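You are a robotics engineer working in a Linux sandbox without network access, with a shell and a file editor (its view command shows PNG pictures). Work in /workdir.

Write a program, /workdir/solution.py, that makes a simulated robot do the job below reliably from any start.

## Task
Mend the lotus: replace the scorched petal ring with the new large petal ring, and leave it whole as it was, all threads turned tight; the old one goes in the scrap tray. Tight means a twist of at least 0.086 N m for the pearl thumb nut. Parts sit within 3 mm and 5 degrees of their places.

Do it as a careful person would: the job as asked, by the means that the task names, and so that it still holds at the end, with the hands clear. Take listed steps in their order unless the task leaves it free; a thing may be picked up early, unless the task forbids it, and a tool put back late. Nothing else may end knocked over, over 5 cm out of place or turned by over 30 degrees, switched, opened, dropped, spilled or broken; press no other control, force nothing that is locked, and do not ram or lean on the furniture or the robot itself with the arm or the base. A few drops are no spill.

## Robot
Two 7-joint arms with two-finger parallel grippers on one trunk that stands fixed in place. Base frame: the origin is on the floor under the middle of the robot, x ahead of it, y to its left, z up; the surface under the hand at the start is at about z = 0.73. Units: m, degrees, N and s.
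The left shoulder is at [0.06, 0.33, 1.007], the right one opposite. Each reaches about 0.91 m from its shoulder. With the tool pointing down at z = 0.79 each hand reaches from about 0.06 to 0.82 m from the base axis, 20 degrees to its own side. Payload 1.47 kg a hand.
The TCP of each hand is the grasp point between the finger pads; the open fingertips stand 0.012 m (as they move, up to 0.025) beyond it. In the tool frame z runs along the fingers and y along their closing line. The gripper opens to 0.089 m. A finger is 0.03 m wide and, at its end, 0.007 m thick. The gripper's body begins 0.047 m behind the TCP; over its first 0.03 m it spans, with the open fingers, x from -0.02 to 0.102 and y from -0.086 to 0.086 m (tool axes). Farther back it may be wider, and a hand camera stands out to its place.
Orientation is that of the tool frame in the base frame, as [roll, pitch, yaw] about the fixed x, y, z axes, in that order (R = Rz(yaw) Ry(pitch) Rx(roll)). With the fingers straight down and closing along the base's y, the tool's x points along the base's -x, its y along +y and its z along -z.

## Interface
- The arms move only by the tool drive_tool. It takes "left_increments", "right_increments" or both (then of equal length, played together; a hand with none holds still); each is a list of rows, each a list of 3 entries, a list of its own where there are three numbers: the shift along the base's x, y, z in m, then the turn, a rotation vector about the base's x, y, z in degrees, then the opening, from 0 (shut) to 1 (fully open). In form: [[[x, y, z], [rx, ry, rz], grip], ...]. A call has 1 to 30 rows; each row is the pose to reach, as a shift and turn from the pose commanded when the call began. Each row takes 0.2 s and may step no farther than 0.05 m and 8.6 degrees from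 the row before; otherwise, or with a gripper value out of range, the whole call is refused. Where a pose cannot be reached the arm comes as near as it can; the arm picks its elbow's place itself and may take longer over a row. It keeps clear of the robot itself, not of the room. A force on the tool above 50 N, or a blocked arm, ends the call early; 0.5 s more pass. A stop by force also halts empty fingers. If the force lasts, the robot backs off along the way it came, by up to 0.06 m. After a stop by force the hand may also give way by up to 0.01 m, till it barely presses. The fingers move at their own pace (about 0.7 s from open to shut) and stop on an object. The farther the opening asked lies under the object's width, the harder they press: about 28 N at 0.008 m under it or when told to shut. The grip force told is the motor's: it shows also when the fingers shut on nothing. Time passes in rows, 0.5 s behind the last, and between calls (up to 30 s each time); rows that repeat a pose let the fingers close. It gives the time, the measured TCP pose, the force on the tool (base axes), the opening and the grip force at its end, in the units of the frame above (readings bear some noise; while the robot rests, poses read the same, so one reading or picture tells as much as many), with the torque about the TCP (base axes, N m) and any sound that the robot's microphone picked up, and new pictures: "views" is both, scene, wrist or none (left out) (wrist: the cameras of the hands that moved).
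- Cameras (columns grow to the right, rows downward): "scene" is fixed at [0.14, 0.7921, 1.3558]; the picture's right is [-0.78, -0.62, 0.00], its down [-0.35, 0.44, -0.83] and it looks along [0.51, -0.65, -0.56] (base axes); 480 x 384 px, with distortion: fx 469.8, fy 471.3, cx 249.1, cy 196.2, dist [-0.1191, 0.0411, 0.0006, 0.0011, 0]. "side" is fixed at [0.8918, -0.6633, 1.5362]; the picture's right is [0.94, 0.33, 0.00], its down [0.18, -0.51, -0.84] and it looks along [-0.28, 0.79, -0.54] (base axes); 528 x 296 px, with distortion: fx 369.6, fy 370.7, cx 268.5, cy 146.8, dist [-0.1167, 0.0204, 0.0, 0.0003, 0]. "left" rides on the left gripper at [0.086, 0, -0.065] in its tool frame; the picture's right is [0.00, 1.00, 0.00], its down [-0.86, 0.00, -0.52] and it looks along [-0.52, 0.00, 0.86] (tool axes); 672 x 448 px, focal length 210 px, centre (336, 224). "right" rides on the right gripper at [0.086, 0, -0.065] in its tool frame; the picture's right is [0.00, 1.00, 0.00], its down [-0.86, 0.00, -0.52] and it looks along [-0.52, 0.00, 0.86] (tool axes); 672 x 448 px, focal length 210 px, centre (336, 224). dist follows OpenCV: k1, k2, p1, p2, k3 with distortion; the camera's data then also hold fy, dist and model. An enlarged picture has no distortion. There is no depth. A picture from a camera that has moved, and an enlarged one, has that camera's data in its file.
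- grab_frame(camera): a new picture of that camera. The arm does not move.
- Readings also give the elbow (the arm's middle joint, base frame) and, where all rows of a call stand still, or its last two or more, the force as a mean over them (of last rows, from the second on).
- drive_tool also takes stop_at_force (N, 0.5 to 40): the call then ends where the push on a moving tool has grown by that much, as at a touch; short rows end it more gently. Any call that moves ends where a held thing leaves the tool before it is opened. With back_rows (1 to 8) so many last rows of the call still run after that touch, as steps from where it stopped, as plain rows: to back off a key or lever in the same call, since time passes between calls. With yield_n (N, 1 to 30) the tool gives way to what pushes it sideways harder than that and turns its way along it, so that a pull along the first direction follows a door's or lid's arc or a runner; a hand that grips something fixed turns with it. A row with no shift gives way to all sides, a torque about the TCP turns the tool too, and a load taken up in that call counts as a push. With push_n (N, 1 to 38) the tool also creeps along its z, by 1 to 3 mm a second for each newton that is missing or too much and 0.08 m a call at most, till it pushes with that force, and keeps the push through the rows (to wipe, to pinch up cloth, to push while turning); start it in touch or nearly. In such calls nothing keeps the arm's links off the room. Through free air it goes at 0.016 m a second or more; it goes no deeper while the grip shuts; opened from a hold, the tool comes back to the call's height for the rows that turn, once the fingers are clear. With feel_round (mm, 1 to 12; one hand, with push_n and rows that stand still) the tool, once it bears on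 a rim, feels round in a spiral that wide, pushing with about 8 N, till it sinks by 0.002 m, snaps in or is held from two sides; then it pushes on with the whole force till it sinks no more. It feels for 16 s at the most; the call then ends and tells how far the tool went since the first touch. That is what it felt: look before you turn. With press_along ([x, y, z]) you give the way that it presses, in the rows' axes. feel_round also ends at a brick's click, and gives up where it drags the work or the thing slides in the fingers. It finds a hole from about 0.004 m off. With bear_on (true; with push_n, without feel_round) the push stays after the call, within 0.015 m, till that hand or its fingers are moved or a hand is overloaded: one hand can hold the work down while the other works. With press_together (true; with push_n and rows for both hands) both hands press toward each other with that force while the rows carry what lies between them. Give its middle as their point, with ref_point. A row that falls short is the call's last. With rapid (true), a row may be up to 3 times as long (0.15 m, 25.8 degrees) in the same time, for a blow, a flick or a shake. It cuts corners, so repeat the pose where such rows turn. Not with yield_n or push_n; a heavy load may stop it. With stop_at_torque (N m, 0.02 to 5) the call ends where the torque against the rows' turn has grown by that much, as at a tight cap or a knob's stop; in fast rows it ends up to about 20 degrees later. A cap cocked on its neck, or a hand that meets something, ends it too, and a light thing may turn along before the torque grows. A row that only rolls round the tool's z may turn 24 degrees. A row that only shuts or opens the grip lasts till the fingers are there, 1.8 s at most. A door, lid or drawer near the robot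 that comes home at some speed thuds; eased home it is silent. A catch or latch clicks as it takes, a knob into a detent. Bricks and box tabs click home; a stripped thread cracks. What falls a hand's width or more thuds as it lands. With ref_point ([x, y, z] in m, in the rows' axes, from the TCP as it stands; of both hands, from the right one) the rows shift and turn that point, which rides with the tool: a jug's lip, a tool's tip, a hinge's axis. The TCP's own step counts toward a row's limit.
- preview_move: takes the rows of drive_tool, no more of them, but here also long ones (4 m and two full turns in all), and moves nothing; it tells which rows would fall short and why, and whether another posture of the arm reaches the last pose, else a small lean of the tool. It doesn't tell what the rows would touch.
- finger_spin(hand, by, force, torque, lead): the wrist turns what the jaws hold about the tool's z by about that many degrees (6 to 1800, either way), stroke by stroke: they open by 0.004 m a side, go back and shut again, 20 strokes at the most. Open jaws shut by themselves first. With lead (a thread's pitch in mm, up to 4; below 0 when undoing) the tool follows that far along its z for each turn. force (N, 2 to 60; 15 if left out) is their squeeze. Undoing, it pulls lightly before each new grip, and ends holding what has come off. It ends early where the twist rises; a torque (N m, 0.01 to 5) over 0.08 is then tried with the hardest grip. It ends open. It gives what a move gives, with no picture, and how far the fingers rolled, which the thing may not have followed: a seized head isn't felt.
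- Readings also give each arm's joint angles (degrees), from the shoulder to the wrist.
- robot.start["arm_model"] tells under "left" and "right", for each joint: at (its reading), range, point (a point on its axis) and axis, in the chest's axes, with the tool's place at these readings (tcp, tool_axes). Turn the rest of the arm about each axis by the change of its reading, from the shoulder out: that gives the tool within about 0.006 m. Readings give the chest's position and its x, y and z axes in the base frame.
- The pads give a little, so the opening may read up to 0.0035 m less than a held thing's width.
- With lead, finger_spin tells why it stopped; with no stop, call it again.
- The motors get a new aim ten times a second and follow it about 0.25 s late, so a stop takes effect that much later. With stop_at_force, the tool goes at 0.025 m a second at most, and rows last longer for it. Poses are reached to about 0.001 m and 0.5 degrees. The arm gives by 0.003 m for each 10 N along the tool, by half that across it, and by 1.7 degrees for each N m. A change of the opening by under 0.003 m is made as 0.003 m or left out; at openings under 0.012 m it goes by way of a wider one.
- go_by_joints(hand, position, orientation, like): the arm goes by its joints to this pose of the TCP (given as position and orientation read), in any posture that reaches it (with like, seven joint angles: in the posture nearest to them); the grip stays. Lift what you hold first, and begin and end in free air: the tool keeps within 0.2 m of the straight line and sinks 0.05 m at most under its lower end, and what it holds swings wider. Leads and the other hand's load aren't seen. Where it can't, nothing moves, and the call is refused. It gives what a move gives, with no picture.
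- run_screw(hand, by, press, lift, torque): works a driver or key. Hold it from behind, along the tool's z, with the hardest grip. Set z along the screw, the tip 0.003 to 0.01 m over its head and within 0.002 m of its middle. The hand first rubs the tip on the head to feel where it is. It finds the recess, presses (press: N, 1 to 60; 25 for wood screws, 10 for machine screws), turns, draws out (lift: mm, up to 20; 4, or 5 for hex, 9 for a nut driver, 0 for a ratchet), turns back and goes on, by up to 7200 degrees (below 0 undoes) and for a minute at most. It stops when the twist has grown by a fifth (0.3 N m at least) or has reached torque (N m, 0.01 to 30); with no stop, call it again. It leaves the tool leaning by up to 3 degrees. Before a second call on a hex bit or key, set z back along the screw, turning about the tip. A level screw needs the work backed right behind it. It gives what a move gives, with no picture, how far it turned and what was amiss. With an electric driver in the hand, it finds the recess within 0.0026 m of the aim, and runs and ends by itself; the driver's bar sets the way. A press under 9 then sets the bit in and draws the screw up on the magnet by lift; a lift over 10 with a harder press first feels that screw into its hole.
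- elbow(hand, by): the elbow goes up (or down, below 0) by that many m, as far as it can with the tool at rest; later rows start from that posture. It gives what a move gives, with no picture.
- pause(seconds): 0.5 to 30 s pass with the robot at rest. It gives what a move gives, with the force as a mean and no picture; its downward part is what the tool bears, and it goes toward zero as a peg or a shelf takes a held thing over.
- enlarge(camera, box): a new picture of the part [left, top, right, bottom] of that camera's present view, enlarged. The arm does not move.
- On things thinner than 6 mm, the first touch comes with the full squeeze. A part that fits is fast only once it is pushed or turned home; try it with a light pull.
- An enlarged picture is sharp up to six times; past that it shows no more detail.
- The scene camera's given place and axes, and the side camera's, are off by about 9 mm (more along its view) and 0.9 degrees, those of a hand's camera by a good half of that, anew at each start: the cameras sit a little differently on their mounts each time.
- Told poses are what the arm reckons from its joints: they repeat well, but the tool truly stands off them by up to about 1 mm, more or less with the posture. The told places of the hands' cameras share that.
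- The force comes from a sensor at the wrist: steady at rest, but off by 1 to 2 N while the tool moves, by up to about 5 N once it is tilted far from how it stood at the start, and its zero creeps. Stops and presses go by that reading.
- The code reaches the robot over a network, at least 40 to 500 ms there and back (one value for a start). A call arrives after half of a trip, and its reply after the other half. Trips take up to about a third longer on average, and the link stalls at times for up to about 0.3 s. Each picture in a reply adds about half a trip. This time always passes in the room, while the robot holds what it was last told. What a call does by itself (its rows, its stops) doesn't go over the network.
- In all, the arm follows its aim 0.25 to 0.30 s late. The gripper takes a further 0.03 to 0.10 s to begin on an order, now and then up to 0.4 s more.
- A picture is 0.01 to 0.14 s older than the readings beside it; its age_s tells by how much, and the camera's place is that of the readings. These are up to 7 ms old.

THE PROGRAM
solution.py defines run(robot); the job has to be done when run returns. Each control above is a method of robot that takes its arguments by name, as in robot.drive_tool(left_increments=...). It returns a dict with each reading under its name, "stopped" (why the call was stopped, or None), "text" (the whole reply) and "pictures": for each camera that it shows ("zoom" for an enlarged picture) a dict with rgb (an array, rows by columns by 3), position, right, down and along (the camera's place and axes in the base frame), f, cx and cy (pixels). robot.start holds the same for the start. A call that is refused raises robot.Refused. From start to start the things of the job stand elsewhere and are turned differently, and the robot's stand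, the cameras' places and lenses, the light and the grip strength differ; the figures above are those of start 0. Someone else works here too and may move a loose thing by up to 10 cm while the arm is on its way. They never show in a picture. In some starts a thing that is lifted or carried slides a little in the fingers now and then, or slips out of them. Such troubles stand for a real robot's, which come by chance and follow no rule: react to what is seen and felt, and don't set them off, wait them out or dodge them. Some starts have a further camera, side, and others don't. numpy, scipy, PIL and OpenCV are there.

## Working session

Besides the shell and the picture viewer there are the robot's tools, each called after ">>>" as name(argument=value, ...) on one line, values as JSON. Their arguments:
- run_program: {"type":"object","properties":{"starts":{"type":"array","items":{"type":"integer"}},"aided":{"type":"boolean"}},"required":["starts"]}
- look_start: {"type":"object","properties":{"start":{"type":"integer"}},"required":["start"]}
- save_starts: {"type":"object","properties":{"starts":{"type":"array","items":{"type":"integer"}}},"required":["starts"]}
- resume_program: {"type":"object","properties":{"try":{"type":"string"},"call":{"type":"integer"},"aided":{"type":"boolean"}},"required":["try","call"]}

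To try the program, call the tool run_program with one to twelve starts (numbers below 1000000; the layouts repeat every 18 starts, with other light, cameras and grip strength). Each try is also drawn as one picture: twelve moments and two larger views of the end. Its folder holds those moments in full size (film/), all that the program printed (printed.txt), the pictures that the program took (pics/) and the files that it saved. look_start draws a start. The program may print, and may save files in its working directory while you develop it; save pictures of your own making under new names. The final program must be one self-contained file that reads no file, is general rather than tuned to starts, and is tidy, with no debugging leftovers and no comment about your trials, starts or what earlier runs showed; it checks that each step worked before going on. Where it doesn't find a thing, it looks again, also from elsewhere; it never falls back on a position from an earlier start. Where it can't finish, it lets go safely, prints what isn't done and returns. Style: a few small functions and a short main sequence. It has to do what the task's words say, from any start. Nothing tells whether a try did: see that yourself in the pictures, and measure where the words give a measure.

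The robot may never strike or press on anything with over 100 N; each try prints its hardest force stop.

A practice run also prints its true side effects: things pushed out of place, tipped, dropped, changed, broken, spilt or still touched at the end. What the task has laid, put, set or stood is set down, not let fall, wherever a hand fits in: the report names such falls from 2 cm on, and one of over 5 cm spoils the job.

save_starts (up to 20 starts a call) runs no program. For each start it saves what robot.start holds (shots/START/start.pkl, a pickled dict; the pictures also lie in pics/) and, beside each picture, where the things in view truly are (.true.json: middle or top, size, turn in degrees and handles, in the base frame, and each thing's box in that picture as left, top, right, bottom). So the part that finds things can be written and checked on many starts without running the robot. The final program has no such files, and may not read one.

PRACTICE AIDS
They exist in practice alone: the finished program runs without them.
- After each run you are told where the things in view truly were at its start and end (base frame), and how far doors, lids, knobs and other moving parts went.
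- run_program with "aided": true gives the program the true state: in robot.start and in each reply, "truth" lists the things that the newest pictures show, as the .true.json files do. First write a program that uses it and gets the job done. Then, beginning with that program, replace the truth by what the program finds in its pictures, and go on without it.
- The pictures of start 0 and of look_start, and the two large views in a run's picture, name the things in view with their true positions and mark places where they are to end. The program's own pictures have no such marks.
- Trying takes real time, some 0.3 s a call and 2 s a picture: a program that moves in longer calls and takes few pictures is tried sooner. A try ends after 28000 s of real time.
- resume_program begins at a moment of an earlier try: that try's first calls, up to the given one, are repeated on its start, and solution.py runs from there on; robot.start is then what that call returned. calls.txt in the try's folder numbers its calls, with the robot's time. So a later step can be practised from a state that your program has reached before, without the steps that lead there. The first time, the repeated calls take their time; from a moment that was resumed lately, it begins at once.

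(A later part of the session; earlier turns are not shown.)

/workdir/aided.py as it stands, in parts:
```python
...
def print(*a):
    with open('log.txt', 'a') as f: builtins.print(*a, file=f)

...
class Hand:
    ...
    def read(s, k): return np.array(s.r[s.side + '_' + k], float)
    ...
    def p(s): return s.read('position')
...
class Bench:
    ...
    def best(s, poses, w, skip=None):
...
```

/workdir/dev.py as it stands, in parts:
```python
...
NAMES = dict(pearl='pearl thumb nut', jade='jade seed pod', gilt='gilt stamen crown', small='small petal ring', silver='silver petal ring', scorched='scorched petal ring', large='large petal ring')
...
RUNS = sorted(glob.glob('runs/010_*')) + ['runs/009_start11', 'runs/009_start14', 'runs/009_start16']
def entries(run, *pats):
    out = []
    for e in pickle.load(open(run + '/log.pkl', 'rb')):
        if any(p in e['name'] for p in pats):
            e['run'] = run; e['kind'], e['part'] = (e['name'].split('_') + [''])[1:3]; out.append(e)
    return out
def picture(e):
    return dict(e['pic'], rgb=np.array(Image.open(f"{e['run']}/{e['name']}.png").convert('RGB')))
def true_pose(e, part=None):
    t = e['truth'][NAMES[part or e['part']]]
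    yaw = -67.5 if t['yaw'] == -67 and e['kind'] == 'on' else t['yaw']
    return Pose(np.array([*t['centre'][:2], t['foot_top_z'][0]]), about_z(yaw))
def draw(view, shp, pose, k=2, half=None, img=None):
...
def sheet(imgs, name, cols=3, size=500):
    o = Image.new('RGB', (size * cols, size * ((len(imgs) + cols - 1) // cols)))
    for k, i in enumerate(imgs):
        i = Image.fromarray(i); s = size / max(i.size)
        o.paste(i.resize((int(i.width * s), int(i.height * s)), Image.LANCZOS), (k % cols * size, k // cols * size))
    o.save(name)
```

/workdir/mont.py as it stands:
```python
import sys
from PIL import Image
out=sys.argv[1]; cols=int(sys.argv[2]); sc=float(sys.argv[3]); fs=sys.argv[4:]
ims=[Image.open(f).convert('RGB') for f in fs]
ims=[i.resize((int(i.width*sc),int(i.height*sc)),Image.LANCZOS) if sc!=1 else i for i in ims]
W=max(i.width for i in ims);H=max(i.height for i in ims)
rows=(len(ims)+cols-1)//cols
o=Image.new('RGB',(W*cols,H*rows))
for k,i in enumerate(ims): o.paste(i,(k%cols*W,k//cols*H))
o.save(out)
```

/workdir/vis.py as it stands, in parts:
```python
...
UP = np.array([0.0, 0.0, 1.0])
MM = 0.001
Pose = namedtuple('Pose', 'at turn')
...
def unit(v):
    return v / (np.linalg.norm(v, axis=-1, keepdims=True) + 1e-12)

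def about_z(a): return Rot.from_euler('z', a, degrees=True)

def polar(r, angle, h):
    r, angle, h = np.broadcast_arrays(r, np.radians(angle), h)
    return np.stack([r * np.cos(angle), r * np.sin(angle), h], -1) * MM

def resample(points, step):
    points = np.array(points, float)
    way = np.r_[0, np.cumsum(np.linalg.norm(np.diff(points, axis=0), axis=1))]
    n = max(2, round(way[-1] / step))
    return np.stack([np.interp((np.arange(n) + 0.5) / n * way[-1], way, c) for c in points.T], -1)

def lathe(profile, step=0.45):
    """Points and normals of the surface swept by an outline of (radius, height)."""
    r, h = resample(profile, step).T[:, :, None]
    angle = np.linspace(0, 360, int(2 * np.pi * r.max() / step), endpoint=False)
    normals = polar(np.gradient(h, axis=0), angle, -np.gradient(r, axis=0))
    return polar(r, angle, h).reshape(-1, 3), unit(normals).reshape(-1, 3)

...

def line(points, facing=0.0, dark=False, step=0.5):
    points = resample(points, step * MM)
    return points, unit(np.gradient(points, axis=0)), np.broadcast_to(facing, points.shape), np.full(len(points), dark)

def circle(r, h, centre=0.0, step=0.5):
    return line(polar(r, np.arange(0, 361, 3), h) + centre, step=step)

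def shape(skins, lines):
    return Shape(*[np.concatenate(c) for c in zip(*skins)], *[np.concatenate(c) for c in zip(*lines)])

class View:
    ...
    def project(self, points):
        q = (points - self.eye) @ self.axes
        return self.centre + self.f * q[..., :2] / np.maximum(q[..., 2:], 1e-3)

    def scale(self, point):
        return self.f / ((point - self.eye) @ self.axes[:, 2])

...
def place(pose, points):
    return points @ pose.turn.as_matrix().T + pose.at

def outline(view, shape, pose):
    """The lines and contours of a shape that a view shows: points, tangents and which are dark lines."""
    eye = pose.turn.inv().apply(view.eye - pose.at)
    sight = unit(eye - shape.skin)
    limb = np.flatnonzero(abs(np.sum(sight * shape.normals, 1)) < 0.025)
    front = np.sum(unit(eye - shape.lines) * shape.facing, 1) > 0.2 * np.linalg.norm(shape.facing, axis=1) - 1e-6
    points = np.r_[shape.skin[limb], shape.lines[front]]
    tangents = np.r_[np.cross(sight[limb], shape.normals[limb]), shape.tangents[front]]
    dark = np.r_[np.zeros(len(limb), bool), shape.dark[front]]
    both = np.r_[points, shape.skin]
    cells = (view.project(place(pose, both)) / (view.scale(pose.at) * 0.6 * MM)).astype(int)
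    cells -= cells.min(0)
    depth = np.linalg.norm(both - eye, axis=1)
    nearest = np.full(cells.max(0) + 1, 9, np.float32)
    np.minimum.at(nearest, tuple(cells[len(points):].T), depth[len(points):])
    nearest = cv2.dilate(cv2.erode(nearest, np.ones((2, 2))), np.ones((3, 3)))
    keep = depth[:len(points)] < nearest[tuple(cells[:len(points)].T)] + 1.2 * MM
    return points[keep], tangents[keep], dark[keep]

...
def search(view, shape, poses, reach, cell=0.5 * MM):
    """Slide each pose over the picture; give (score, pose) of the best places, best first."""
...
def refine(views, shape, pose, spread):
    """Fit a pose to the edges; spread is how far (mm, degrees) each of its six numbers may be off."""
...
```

View /workdir/v/a.png

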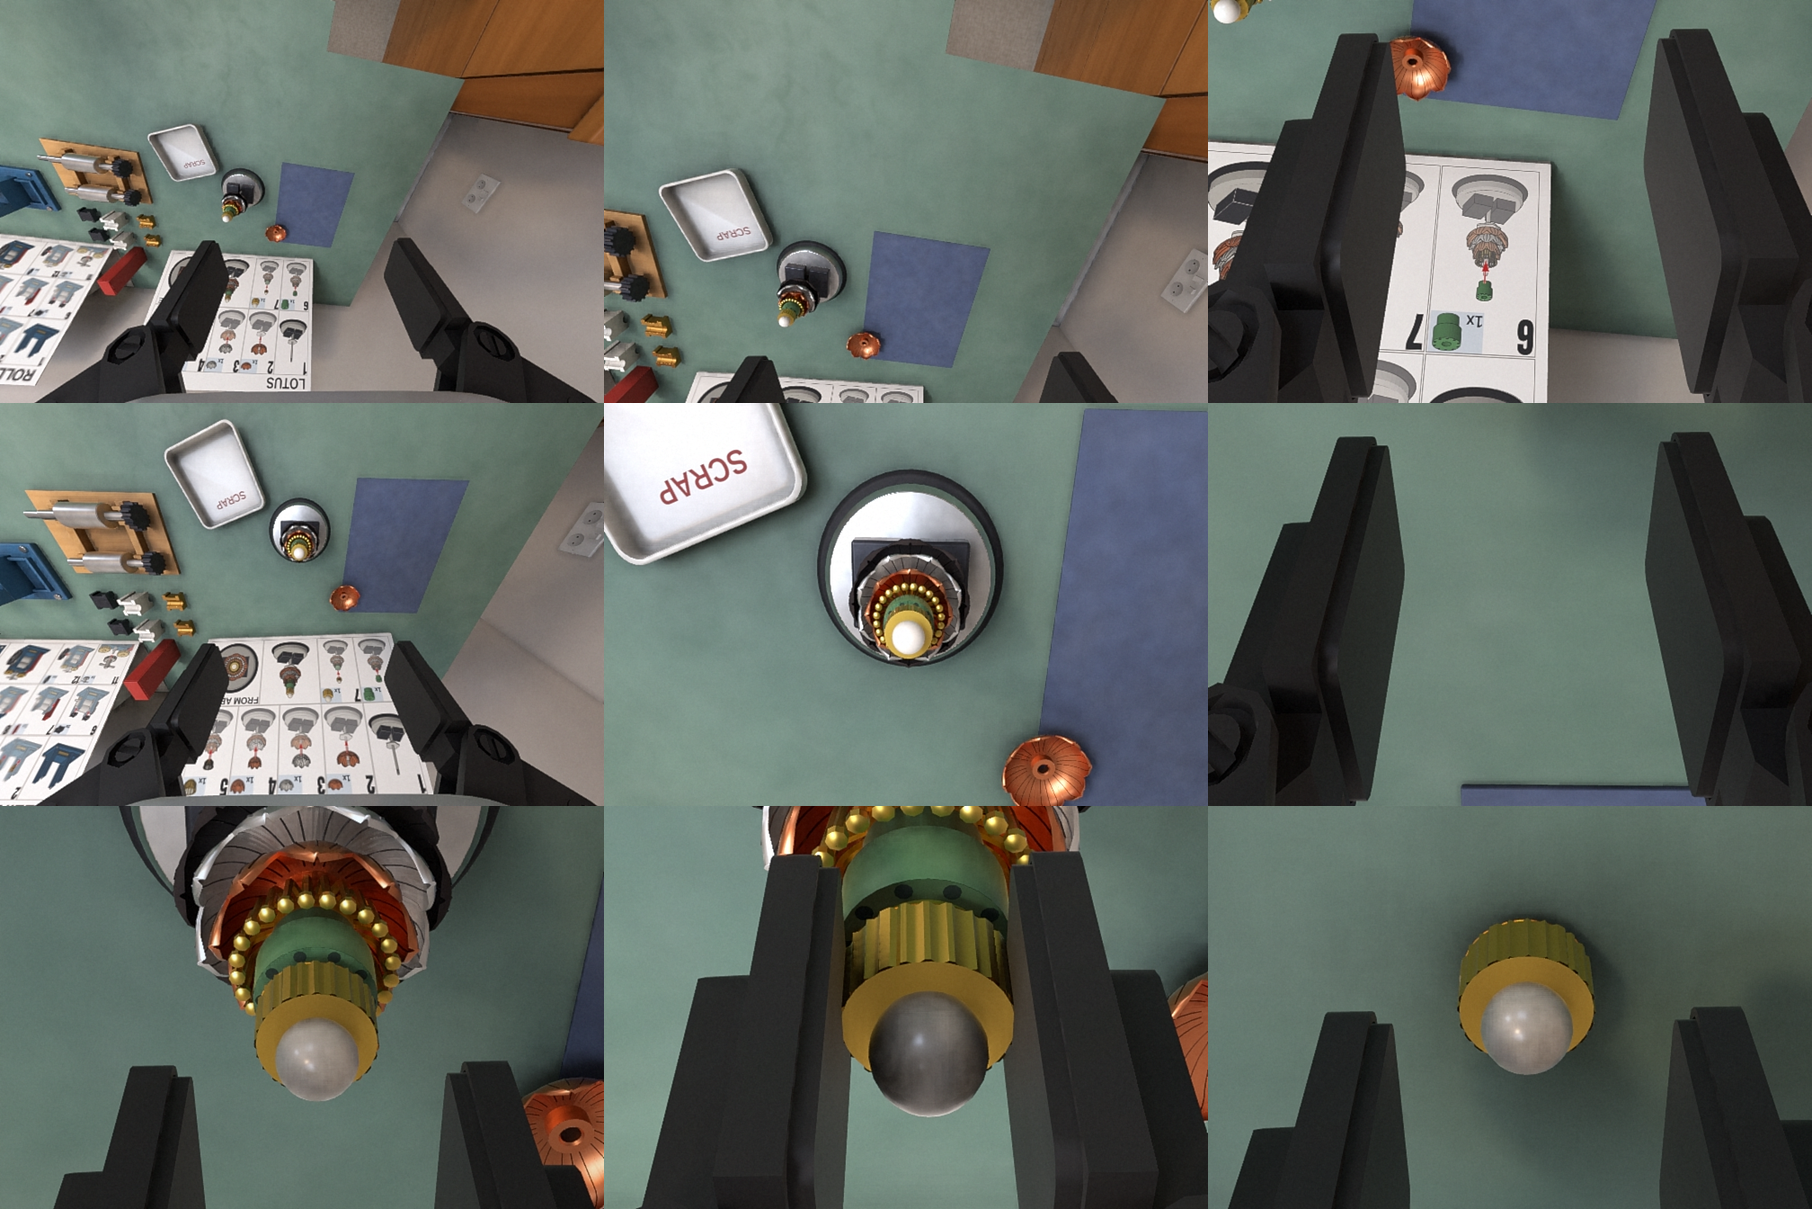

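```bash
cd /workdir && R=runs/010_start2 && python mont.py v/a.png 3 0.9 $R/*on_jade.png $R/*on_gilt.png $R/*on_small.png $R/*on_silver.png $R/*on_scorched.png $R/*near_large.png $R/*put_jade.png $R/*put_gilt.png $R/*put_small.png $R/*hover_large.png $R/*hover_gilt.png $R/*hover_pearl.png
```

```text
(no output)
```

View /workdir/v/a.png

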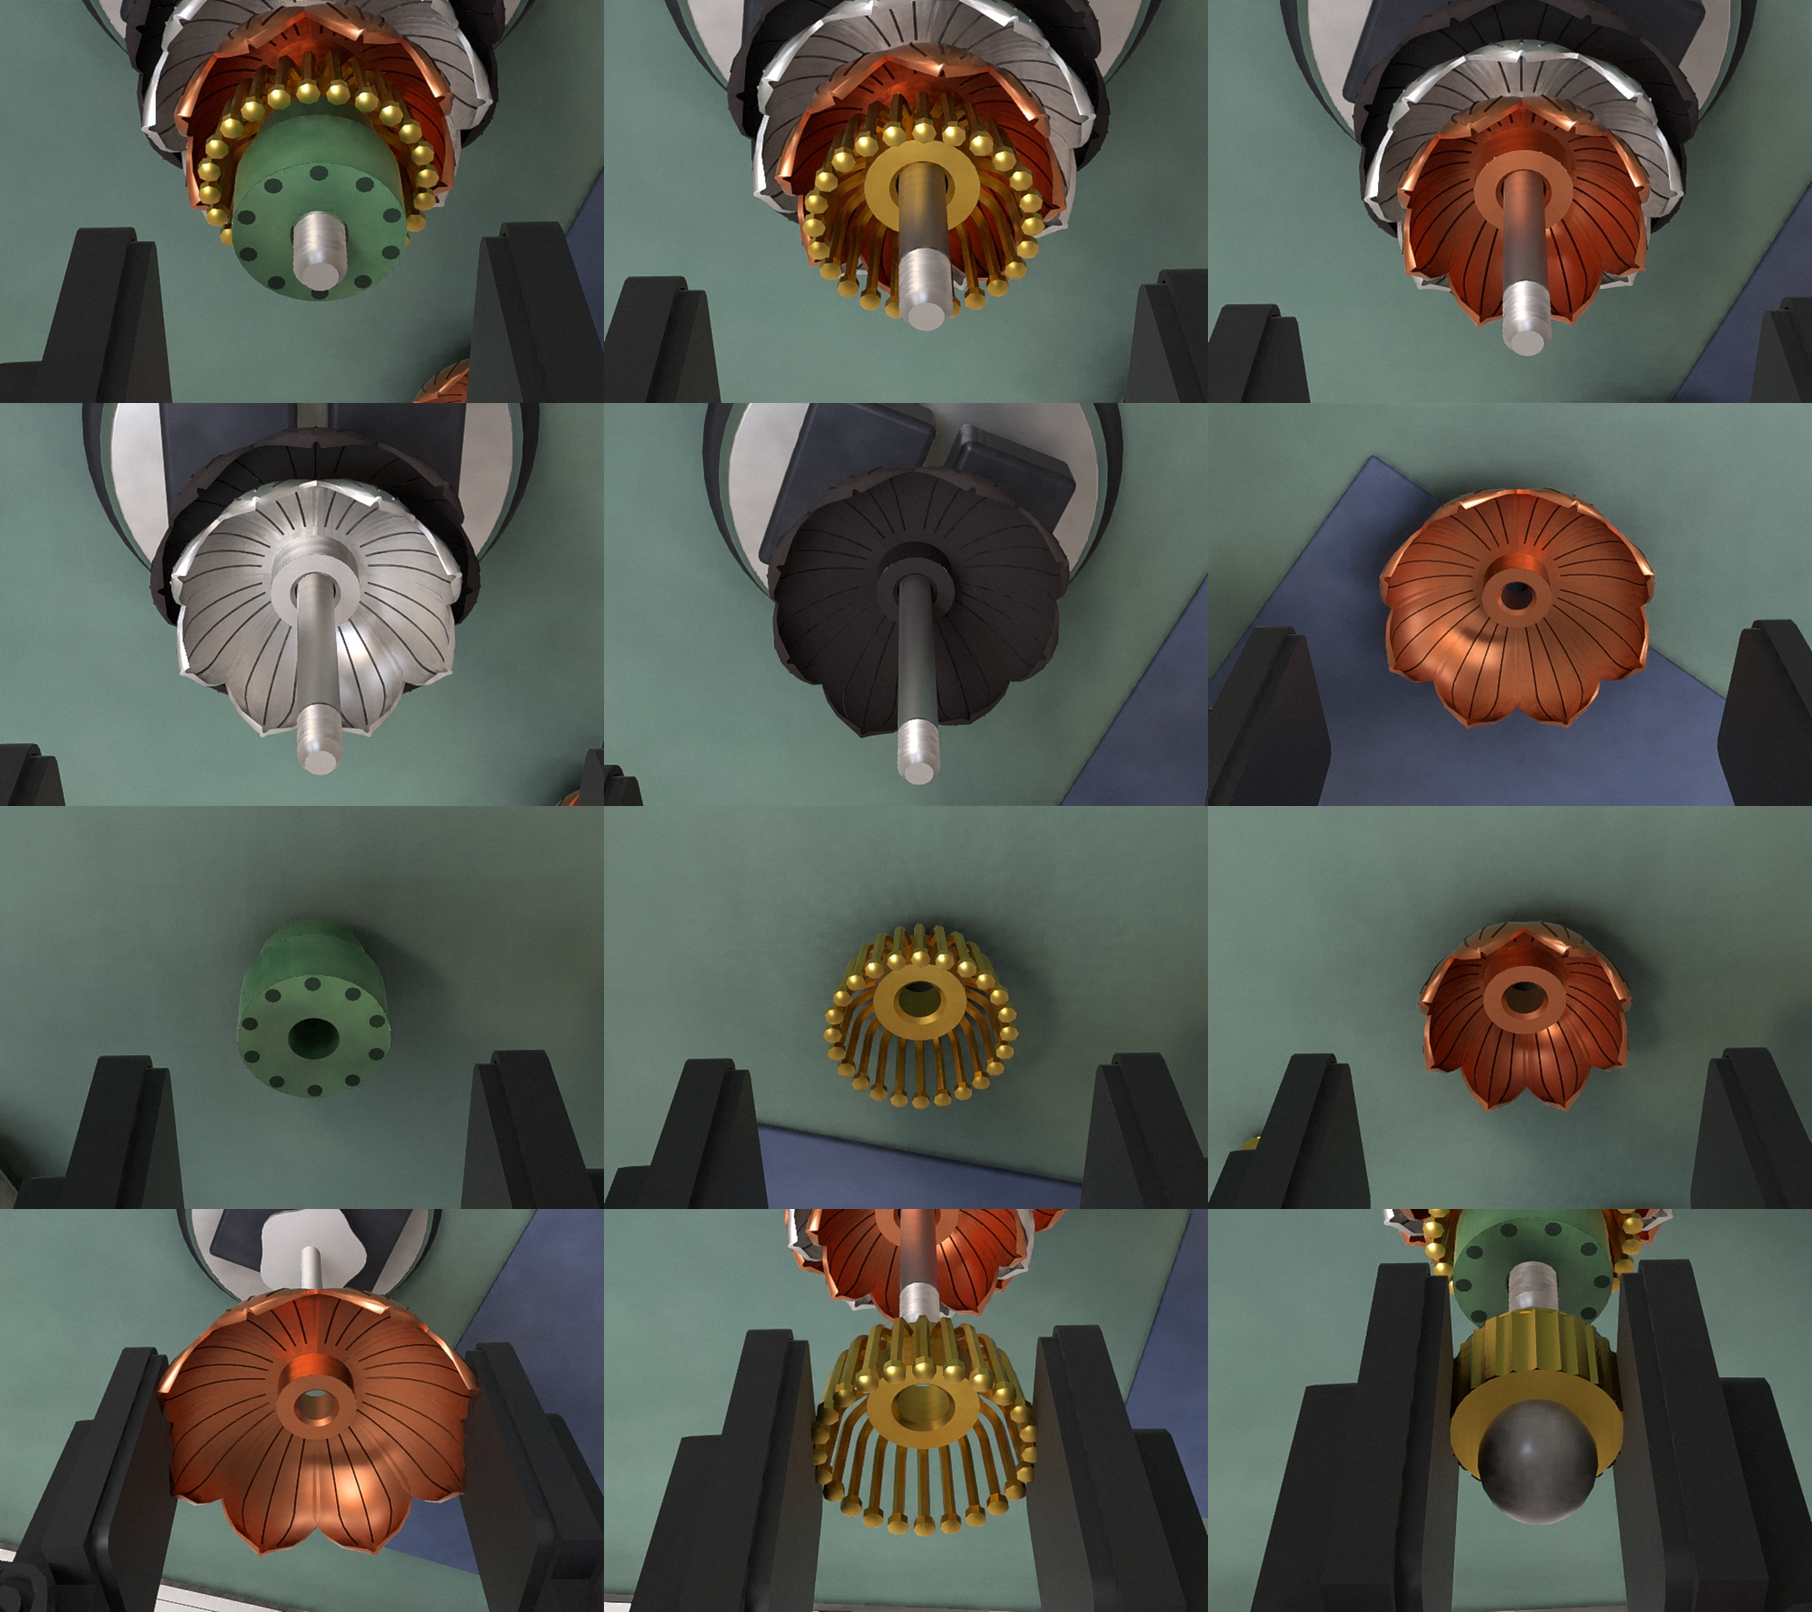

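```bash
cd /workdir && ls runs/010_start1/*bad* runs/010_start4/*bad* runs/010_start1/*lost*; cat > t2.py <<'E'
from dev import *
ims=[]
for run,pat,half in [(RUNS[0],'hover_large',.036),(RUNS[5],'put_silver',.03),(RUNS[3],'hover_small',.025),(RUNS[3],'put_gilt',.02)]:
    e=entries(run,pat)[0]; v=View(picture(e)); p=true_pose(e)
    k=3; img=cv2.resize(v.rgb,None,fx=k,fy=k,interpolation=cv2.INTER_CUBIC)
    c=(v.project(place(p,UP*.01))+.5)*k; h=int(half*v.scale(p.at)*k)
    ims.append(cv2.getRectSubPix(img,(2*h,2*h),(float(c[0]),float(c[1]))))
sheet(ims,'v/a.png',2,850)
E
python t2.py; python mont.py v/b.png 3 0.9 runs/010_start1/*bad* runs/010_start4/*bad*
```

```text
runs/010_start1/010_lost_pearl.png
runs/010_start1/047_bad_small.png
runs/010_start1/048_bad_small.png
runs/010_start4/052_bad_gilt.png
runs/010_start4/053_bad_gilt.png
```

View /workdir/v/a.png

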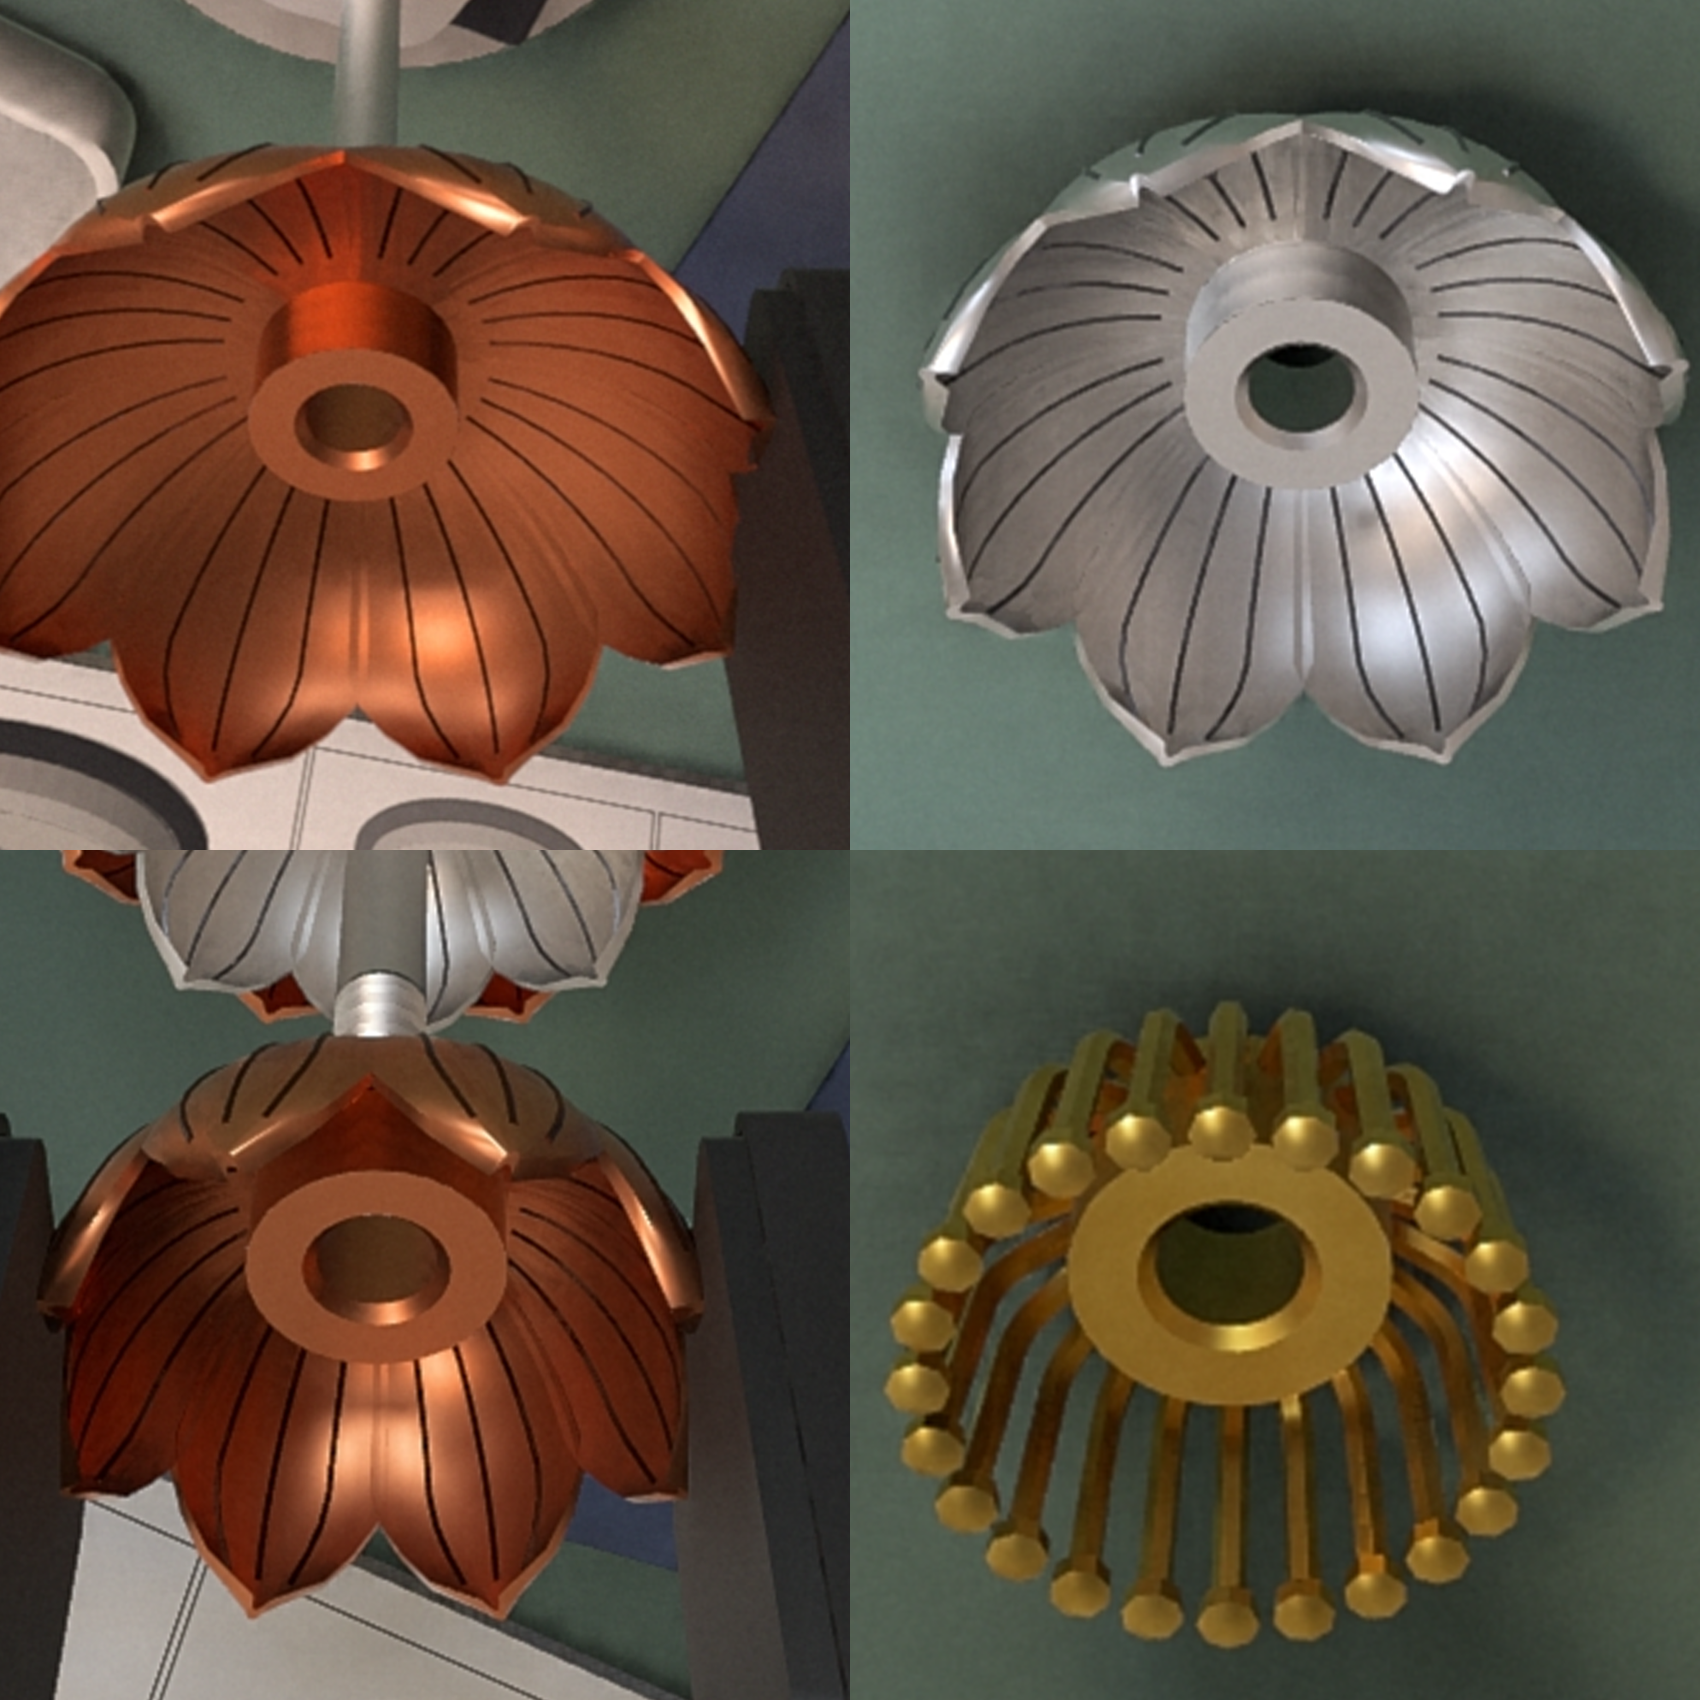

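View /workdir/v/b.png

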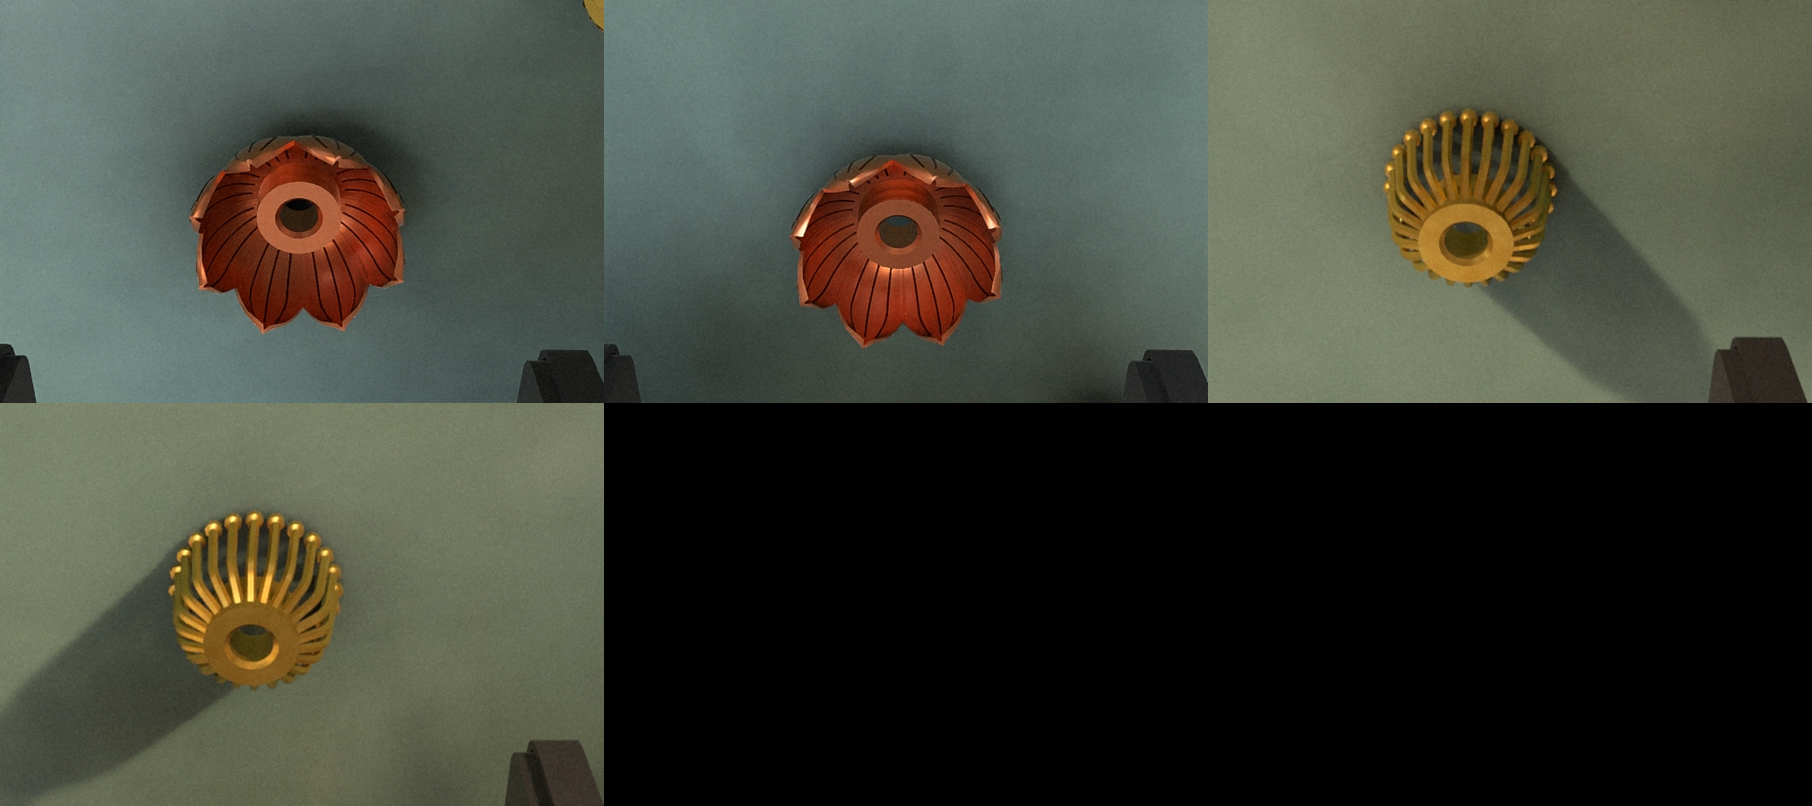

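```bash
cd /workdir && python - <<'E'
s=open('vis.py').read()
a=s.index('def lathe'); b=s.index('def line(')
s=s[:a]+'''def surface(grid):
    normals = unit(np.cross(np.gradient(grid, axis=1), np.gradient(grid, axis=0)))
    return grid.reshape(-1, 3), normals.reshape(-1, 3)

def lathe(profile, step=0.45):
    r, h = resample(profile, step).T[:, :, None]
    return surface(polar(r, np.linspace(0, 360, int(2 * np.pi * r.max() / step)), h))

def arc(radius, height, begin=-90):
    return [(radius * np.cos(a), height + radius * np.sin(a)) for a in np.radians(np.linspace(begin, 88, 20))]

'''+s[b:]
s=s.replace('''    limb = np.flatnonzero(abs(np.sum(sight * shape.normals, 1)) < 0.025)
''','''    slant = np.sum(sight * shape.normals, 1)
    limb = np.flatnonzero((slant[:-1] * slant[1:] < 0) & (abs(slant[:-1]) < abs(slant[1:])))
    limb = np.r_[limb, np.flatnonzero((slant[:-1] * slant[1:] < 0) & (abs(slant[:-1]) >= abs(slant[1:]))) + 1]
    limb = limb[abs(slant[limb]) < 0.3]
''')
open('vis.py','w').write(s)
E
cat > models.py <<'E'
from vis import *
from scipy.interpolate import PchipInterpolator
P0 = dict(hub=7.5, cham=4.15, hubh=9.0,
  pod_r=10., pod_foot=8., pod_step=9., pod_bore=3.4, dot_at=8.5, dot_r=1.0, pod_h=18., pod_a=0.,
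  nut_r=9.4, nut_top=12., nut_low=4., nut_foot=6., pearl_r=5.7, pearl_h=16.3,
  bead_at=13.4, bead_h=16.7, bead_r=1.2, rib_r=0.62, rib1r=10.5, rib1h=2.0, rib2r=12.3, rib2h=5., rib0h=0.8, crown_a=0.,
  R_large=29., R_silver=24., R_small=19., g0=0.15, g1=0.42, g2=0.62, g3=0.80, g4=0.91, g5=0.97, cup=0.05, tiph=18.9,
  rim1=17.6, rim2=16., rim3=14., rim4=11.5, th=0.8, v0=0.5, v1=0.5, v2=0.3, vr0=10., vh1=17.5, vh2=16.5)
def hub(P):
    return [lathe([(3.3, 0), (P['hub'], 0), (P['hub'], 9), (P['cham'], 9), (3.3, 8.2), (3.3, 0)])], [circle(r, h) for r in (P['hub'], P['cham']) for h in (0, 9)]
def hubonly(P):
    return shape(hub(P)[0], [circle(r, 9) for r in (P['hub'], P['cham'])])
def pod(P):
    ro, rb, h = P['pod_r'], P['pod_bore'], 18
    return shape([lathe([(rb,0),(P['pod_foot'],0),(P['pod_foot'],P['pod_step']),(ro,P['pod_step']),(ro,h),(rb,h),(rb,0)])],
        [circle(ro,h), circle(rb,h), circle(ro,P['pod_step']), circle(P['pod_foot'],0), circle(rb,0)] + [circle(P['dot_r'], h, polar(P['dot_at'], a+P['pod_a'], 0)) for a in range(0,360,36)])
def nut(P):
    r=P['nut_r']
    return shape([lathe([(2.5,0),(P['nut_foot'],0),(P['nut_foot'],P['nut_low']),(r,P['nut_low']),(r,P['nut_top']),(3,P['nut_top'])]), lathe(arc(P['pearl_r'],P['pearl_h'],-45),0.3)],
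        [circle(r,P['nut_top']), circle(r,P['nut_low']), circle(P['nut_foot'],0)])
def crown(P):
    skins, lines = hub(P)
    path = resample([(7.3,P['rib0h']),(P['rib1r'],P['rib1h']),(P['rib2r'],P['rib2h']),(P['bead_at'],P['bead_h']-1)], 0.5)
    across = unit(np.gradient(path, axis=0))[:, ::-1] * [1, -1]
    a = np.linspace(0, 2*np.pi, 13)
    rh = path[:, None] + P['rib_r'] * across[:, None] * np.cos(a)[:, None]
    rib = np.dstack([rh[..., 0], np.broadcast_to(P['rib_r'] * np.sin(a), rh.shape[:2]), rh[..., 1]]) * MM
    bead, bn = lathe(arc(P['bead_r'], P['bead_h'], -60), 0.3)
    for k in range(24):
        R = about_z(15*k + P['crown_a'])
        skins += [tuple(R.apply(x) for x in surface(rib)), (R.apply(bead + polar(P['bead_at'], 0, 0)), R.apply(bn))]
    return shape(skins, lines)
HK = [0.3, 1.5, 3.5, 6.5, 10, 14, 19]
def ring(P, R):
    skins, lines = hub(P)
    g = PchipInterpolator(HK, [P[f'g{k}'] for k in range(6)] + [1])
    def wall(u, h, angle, inset=0):
        gg = g(h); r = 7.5 + (R - 7.5) * gg * (1 - P['cup'] * u * u)
        s = g(h, 1) * (R - 7.5); n = 1 / np.hypot(1, s)
        return polar(r - inset * n, angle + 22.5 * u, h + inset * s * n), polar(n, angle + 22.5 * u, -s * n) / MM
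    rim = lambda u: np.interp(abs(u), [0, .25, .5, .75, 1], [P['tiph']] + [P[f'rim{k}'] for k in range(1, 5)])
    u, t = np.linspace(-1, 1, int(R * 1.8) | 1), np.linspace(0, 1, int(R * 2.8))
    for a in range(0, 360, 45):
        skins.append(surface(wall(u, 0.3 + (rim(u) - 0.3) * t[:, None] ** 1.5, a)[0]))
        lines.append(line(wall(u, rim(u), a)[0]))
        for side in (-1, 0, 1):
            h = 0.35 + ((P['vh2'] if side else P['vh1']) - 0.35) * np.linspace(0, 1, int(R * 1.5)) ** 1.5
            for inset, sign in ((0, 1), (P['th'], -1)):
                pts, n = wall(side * np.interp(h, [0, 12, 17], [P['v0'], P['v1'], P['v2']]), h, a, inset)
                lines.append((pts, unit(np.gradient(pts, axis=0)), sign * n, np.ones(len(h), bool)))
    return shape(skins, lines)
BUILD = dict(pearl=nut, jade=pod, gilt=crown, small=lambda P: ring(P, P['R_small']), silver=lambda P: ring(P, P['R_silver']), large=lambda P: ring(P, P['R_large']))
BUILD['scorched'] = BUILD['large']
E
cat > m0.py <<'E'
from dev import *
from models import *
M = {}
s = pod(P0); ims=[]
for run in RUNS:
    es = entries(run, 'put_jade')
    if not es or es[0]['truth'][NAMES['jade']]['tilt']>2: es = entries(run,'on_jade')
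    e = es[0]; pic = picture(e); p0 = true_pose(e); best=None
    for dz in range(-16, 17, 2):
        v = View(pic, Pose(np.array([0,0,dz*MM]), Rot.identity()))
        f = search(v, s, [p0], 0.014)[0]
        if best is None or f[0] > best[0][0]: best = f, v, dz
    f, v, dz = best
    sc, p = refine([v], s, f[1], [5,5,5,.1,.1,3])
    m = Pose(np.array([0,0,dz*MM]) + v.turn.inv().apply(p0.at - p.at), Rot.identity())
    M[run] = m; print(run, e['name'], round(f[0],2), round(sc,2), np.round(m.at*1000,1))
    ims.append(draw(View(pic, m), s, p0, 3, 0.016))
pickle.dump(M, open('mounts0.pkl','wb')); sheet(ims,'v/a.png',5,340)
E
python m0.py
```

```text
runs/010_start0 012_put_jade 0.68 0.6 [ 4.8  2.4 14.5]
runs/010_start1 013_put_jade 0.7 0.61 [4.1 0.2 6.4]
runs/010_start10 012_put_jade 0.7 0.57 [ 1.2 -1.  -7.6]
runs/010_start13 012_put_jade 0.67 0.57 [ 2.7 -0.6 -1.4]
runs/010_start15 012_put_jade 0.65 0.52 [-3.3  4.2  5.3]
runs/010_start2 012_put_jade 0.71 0.58 [-1.8  1.6 10.7]
runs/010_start3 012_put_jade 0.69 0.58 [-1.5  2.   9.1]
runs/010_start4 012_put_jade 0.7 0.58 [ 7.5 -1.6  5.5]
runs/010_start5 012_put_jade 0.69 0.54 [ 2.8  4.6 10.4]
runs/010_start6 012_put_jade 0.69 0.56 [-4.3 -1.8  1.1]
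runs/010_start8 012_put_jade 0.7 0.59 [-2.3  3.8  2.7]
runs/010_start9 012_put_jade 0.69 0.57 [-4.1  4.4 10.3]
runs/009_start11 012_put_jade 0.71 0.59 [-3.1  4.7  9.1]
runs/009_start14 012_put_jade 0.74 0.63 [-1.8 -1.2  3.2]
runs/009_start16 012_put_jade 0.69 0.6 [-0.7 -1.2  6.2]
```

View /workdir/v/a.png

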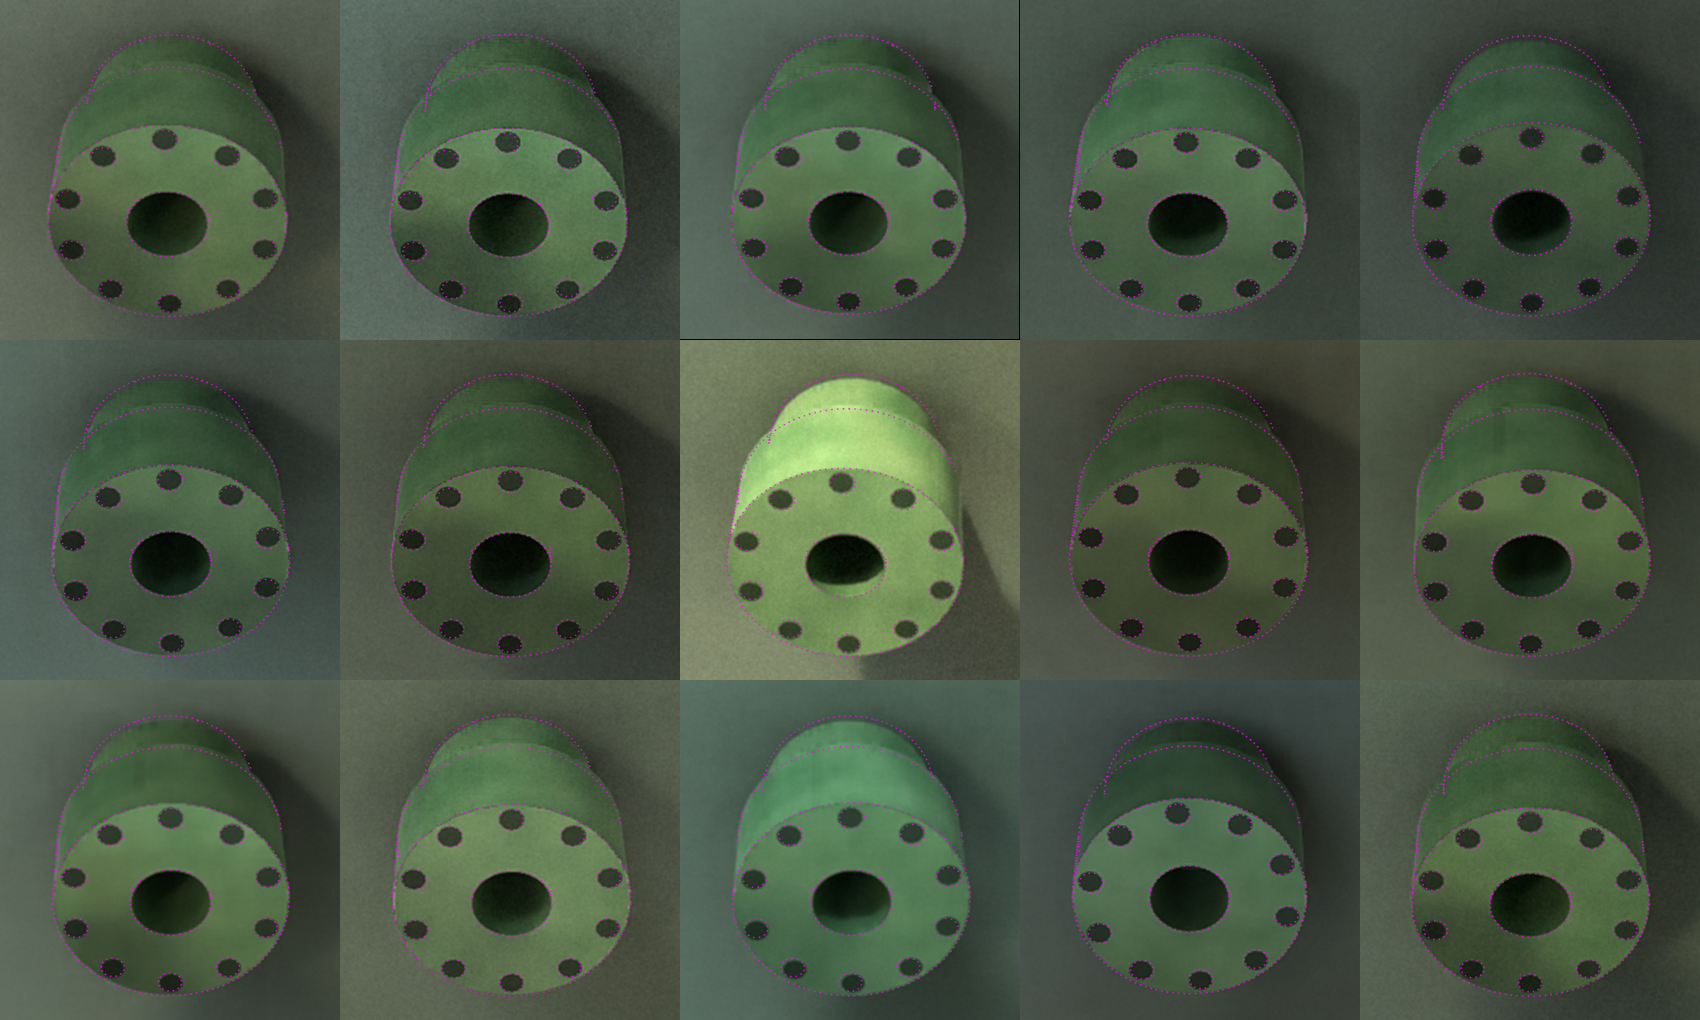

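```bash
cd /workdir && sed -i 's/cv2.dilate(cv2.erode(nearest, np.ones((2, 2))), np.ones((3, 3)))/cv2.dilate(cv2.erode(nearest, np.ones((3, 3))), np.ones((5, 5)))/' vis.py && cat > m1.py <<'E'
from dev import *
from models import *
M = pickle.load(open('mounts0.pkl','rb')); ims=[]
run=RUNS[5]
for pat,half in [('put_pearl',.014),('put_gilt',.02),('put_small',.026),('put_silver',.03),('near_large',.036),('hover_large',.036)]:
    e = entries(run,pat)[0]; v=View(picture(e), M[run]); p0=true_pose(e)
    s = BUILD[e['part']](P0)
    s1 = s if e['part']=='pearl' else hubonly(P0)
    f = search(v, s1, [Pose(p0.at+UP*dz*MM,p0.turn) for dz in (-2,0,2)], 0.004)[0]
    sc,p = refine([v], s1, f[1], [3,3,3,.1,.1,.1])
    print(pat, sc, np.round((p.at-p0.at)*1000,1))
    ims.append(draw(v,s,p,3,half))
sheet(ims,'v/a.png',3,600)
E
python m1.py
```

```text
put_pearl 0.4324278395366005 [ 1.9  0.5 -2.7]
put_gilt 0.7525576464014441 [ 1.6  0.8 -2.9]
put_small 0.7760305453421497 [ 1.9  0.9 -2.7]
put_silver 0.659521949143139 [ 1.4 -0.  -2.6]
near_large 0.6910313711136711 [ 0.7  0.6 -2.5]
hover_large 0.6688278601945518 [ 0.5  0.4 -2.7]
```

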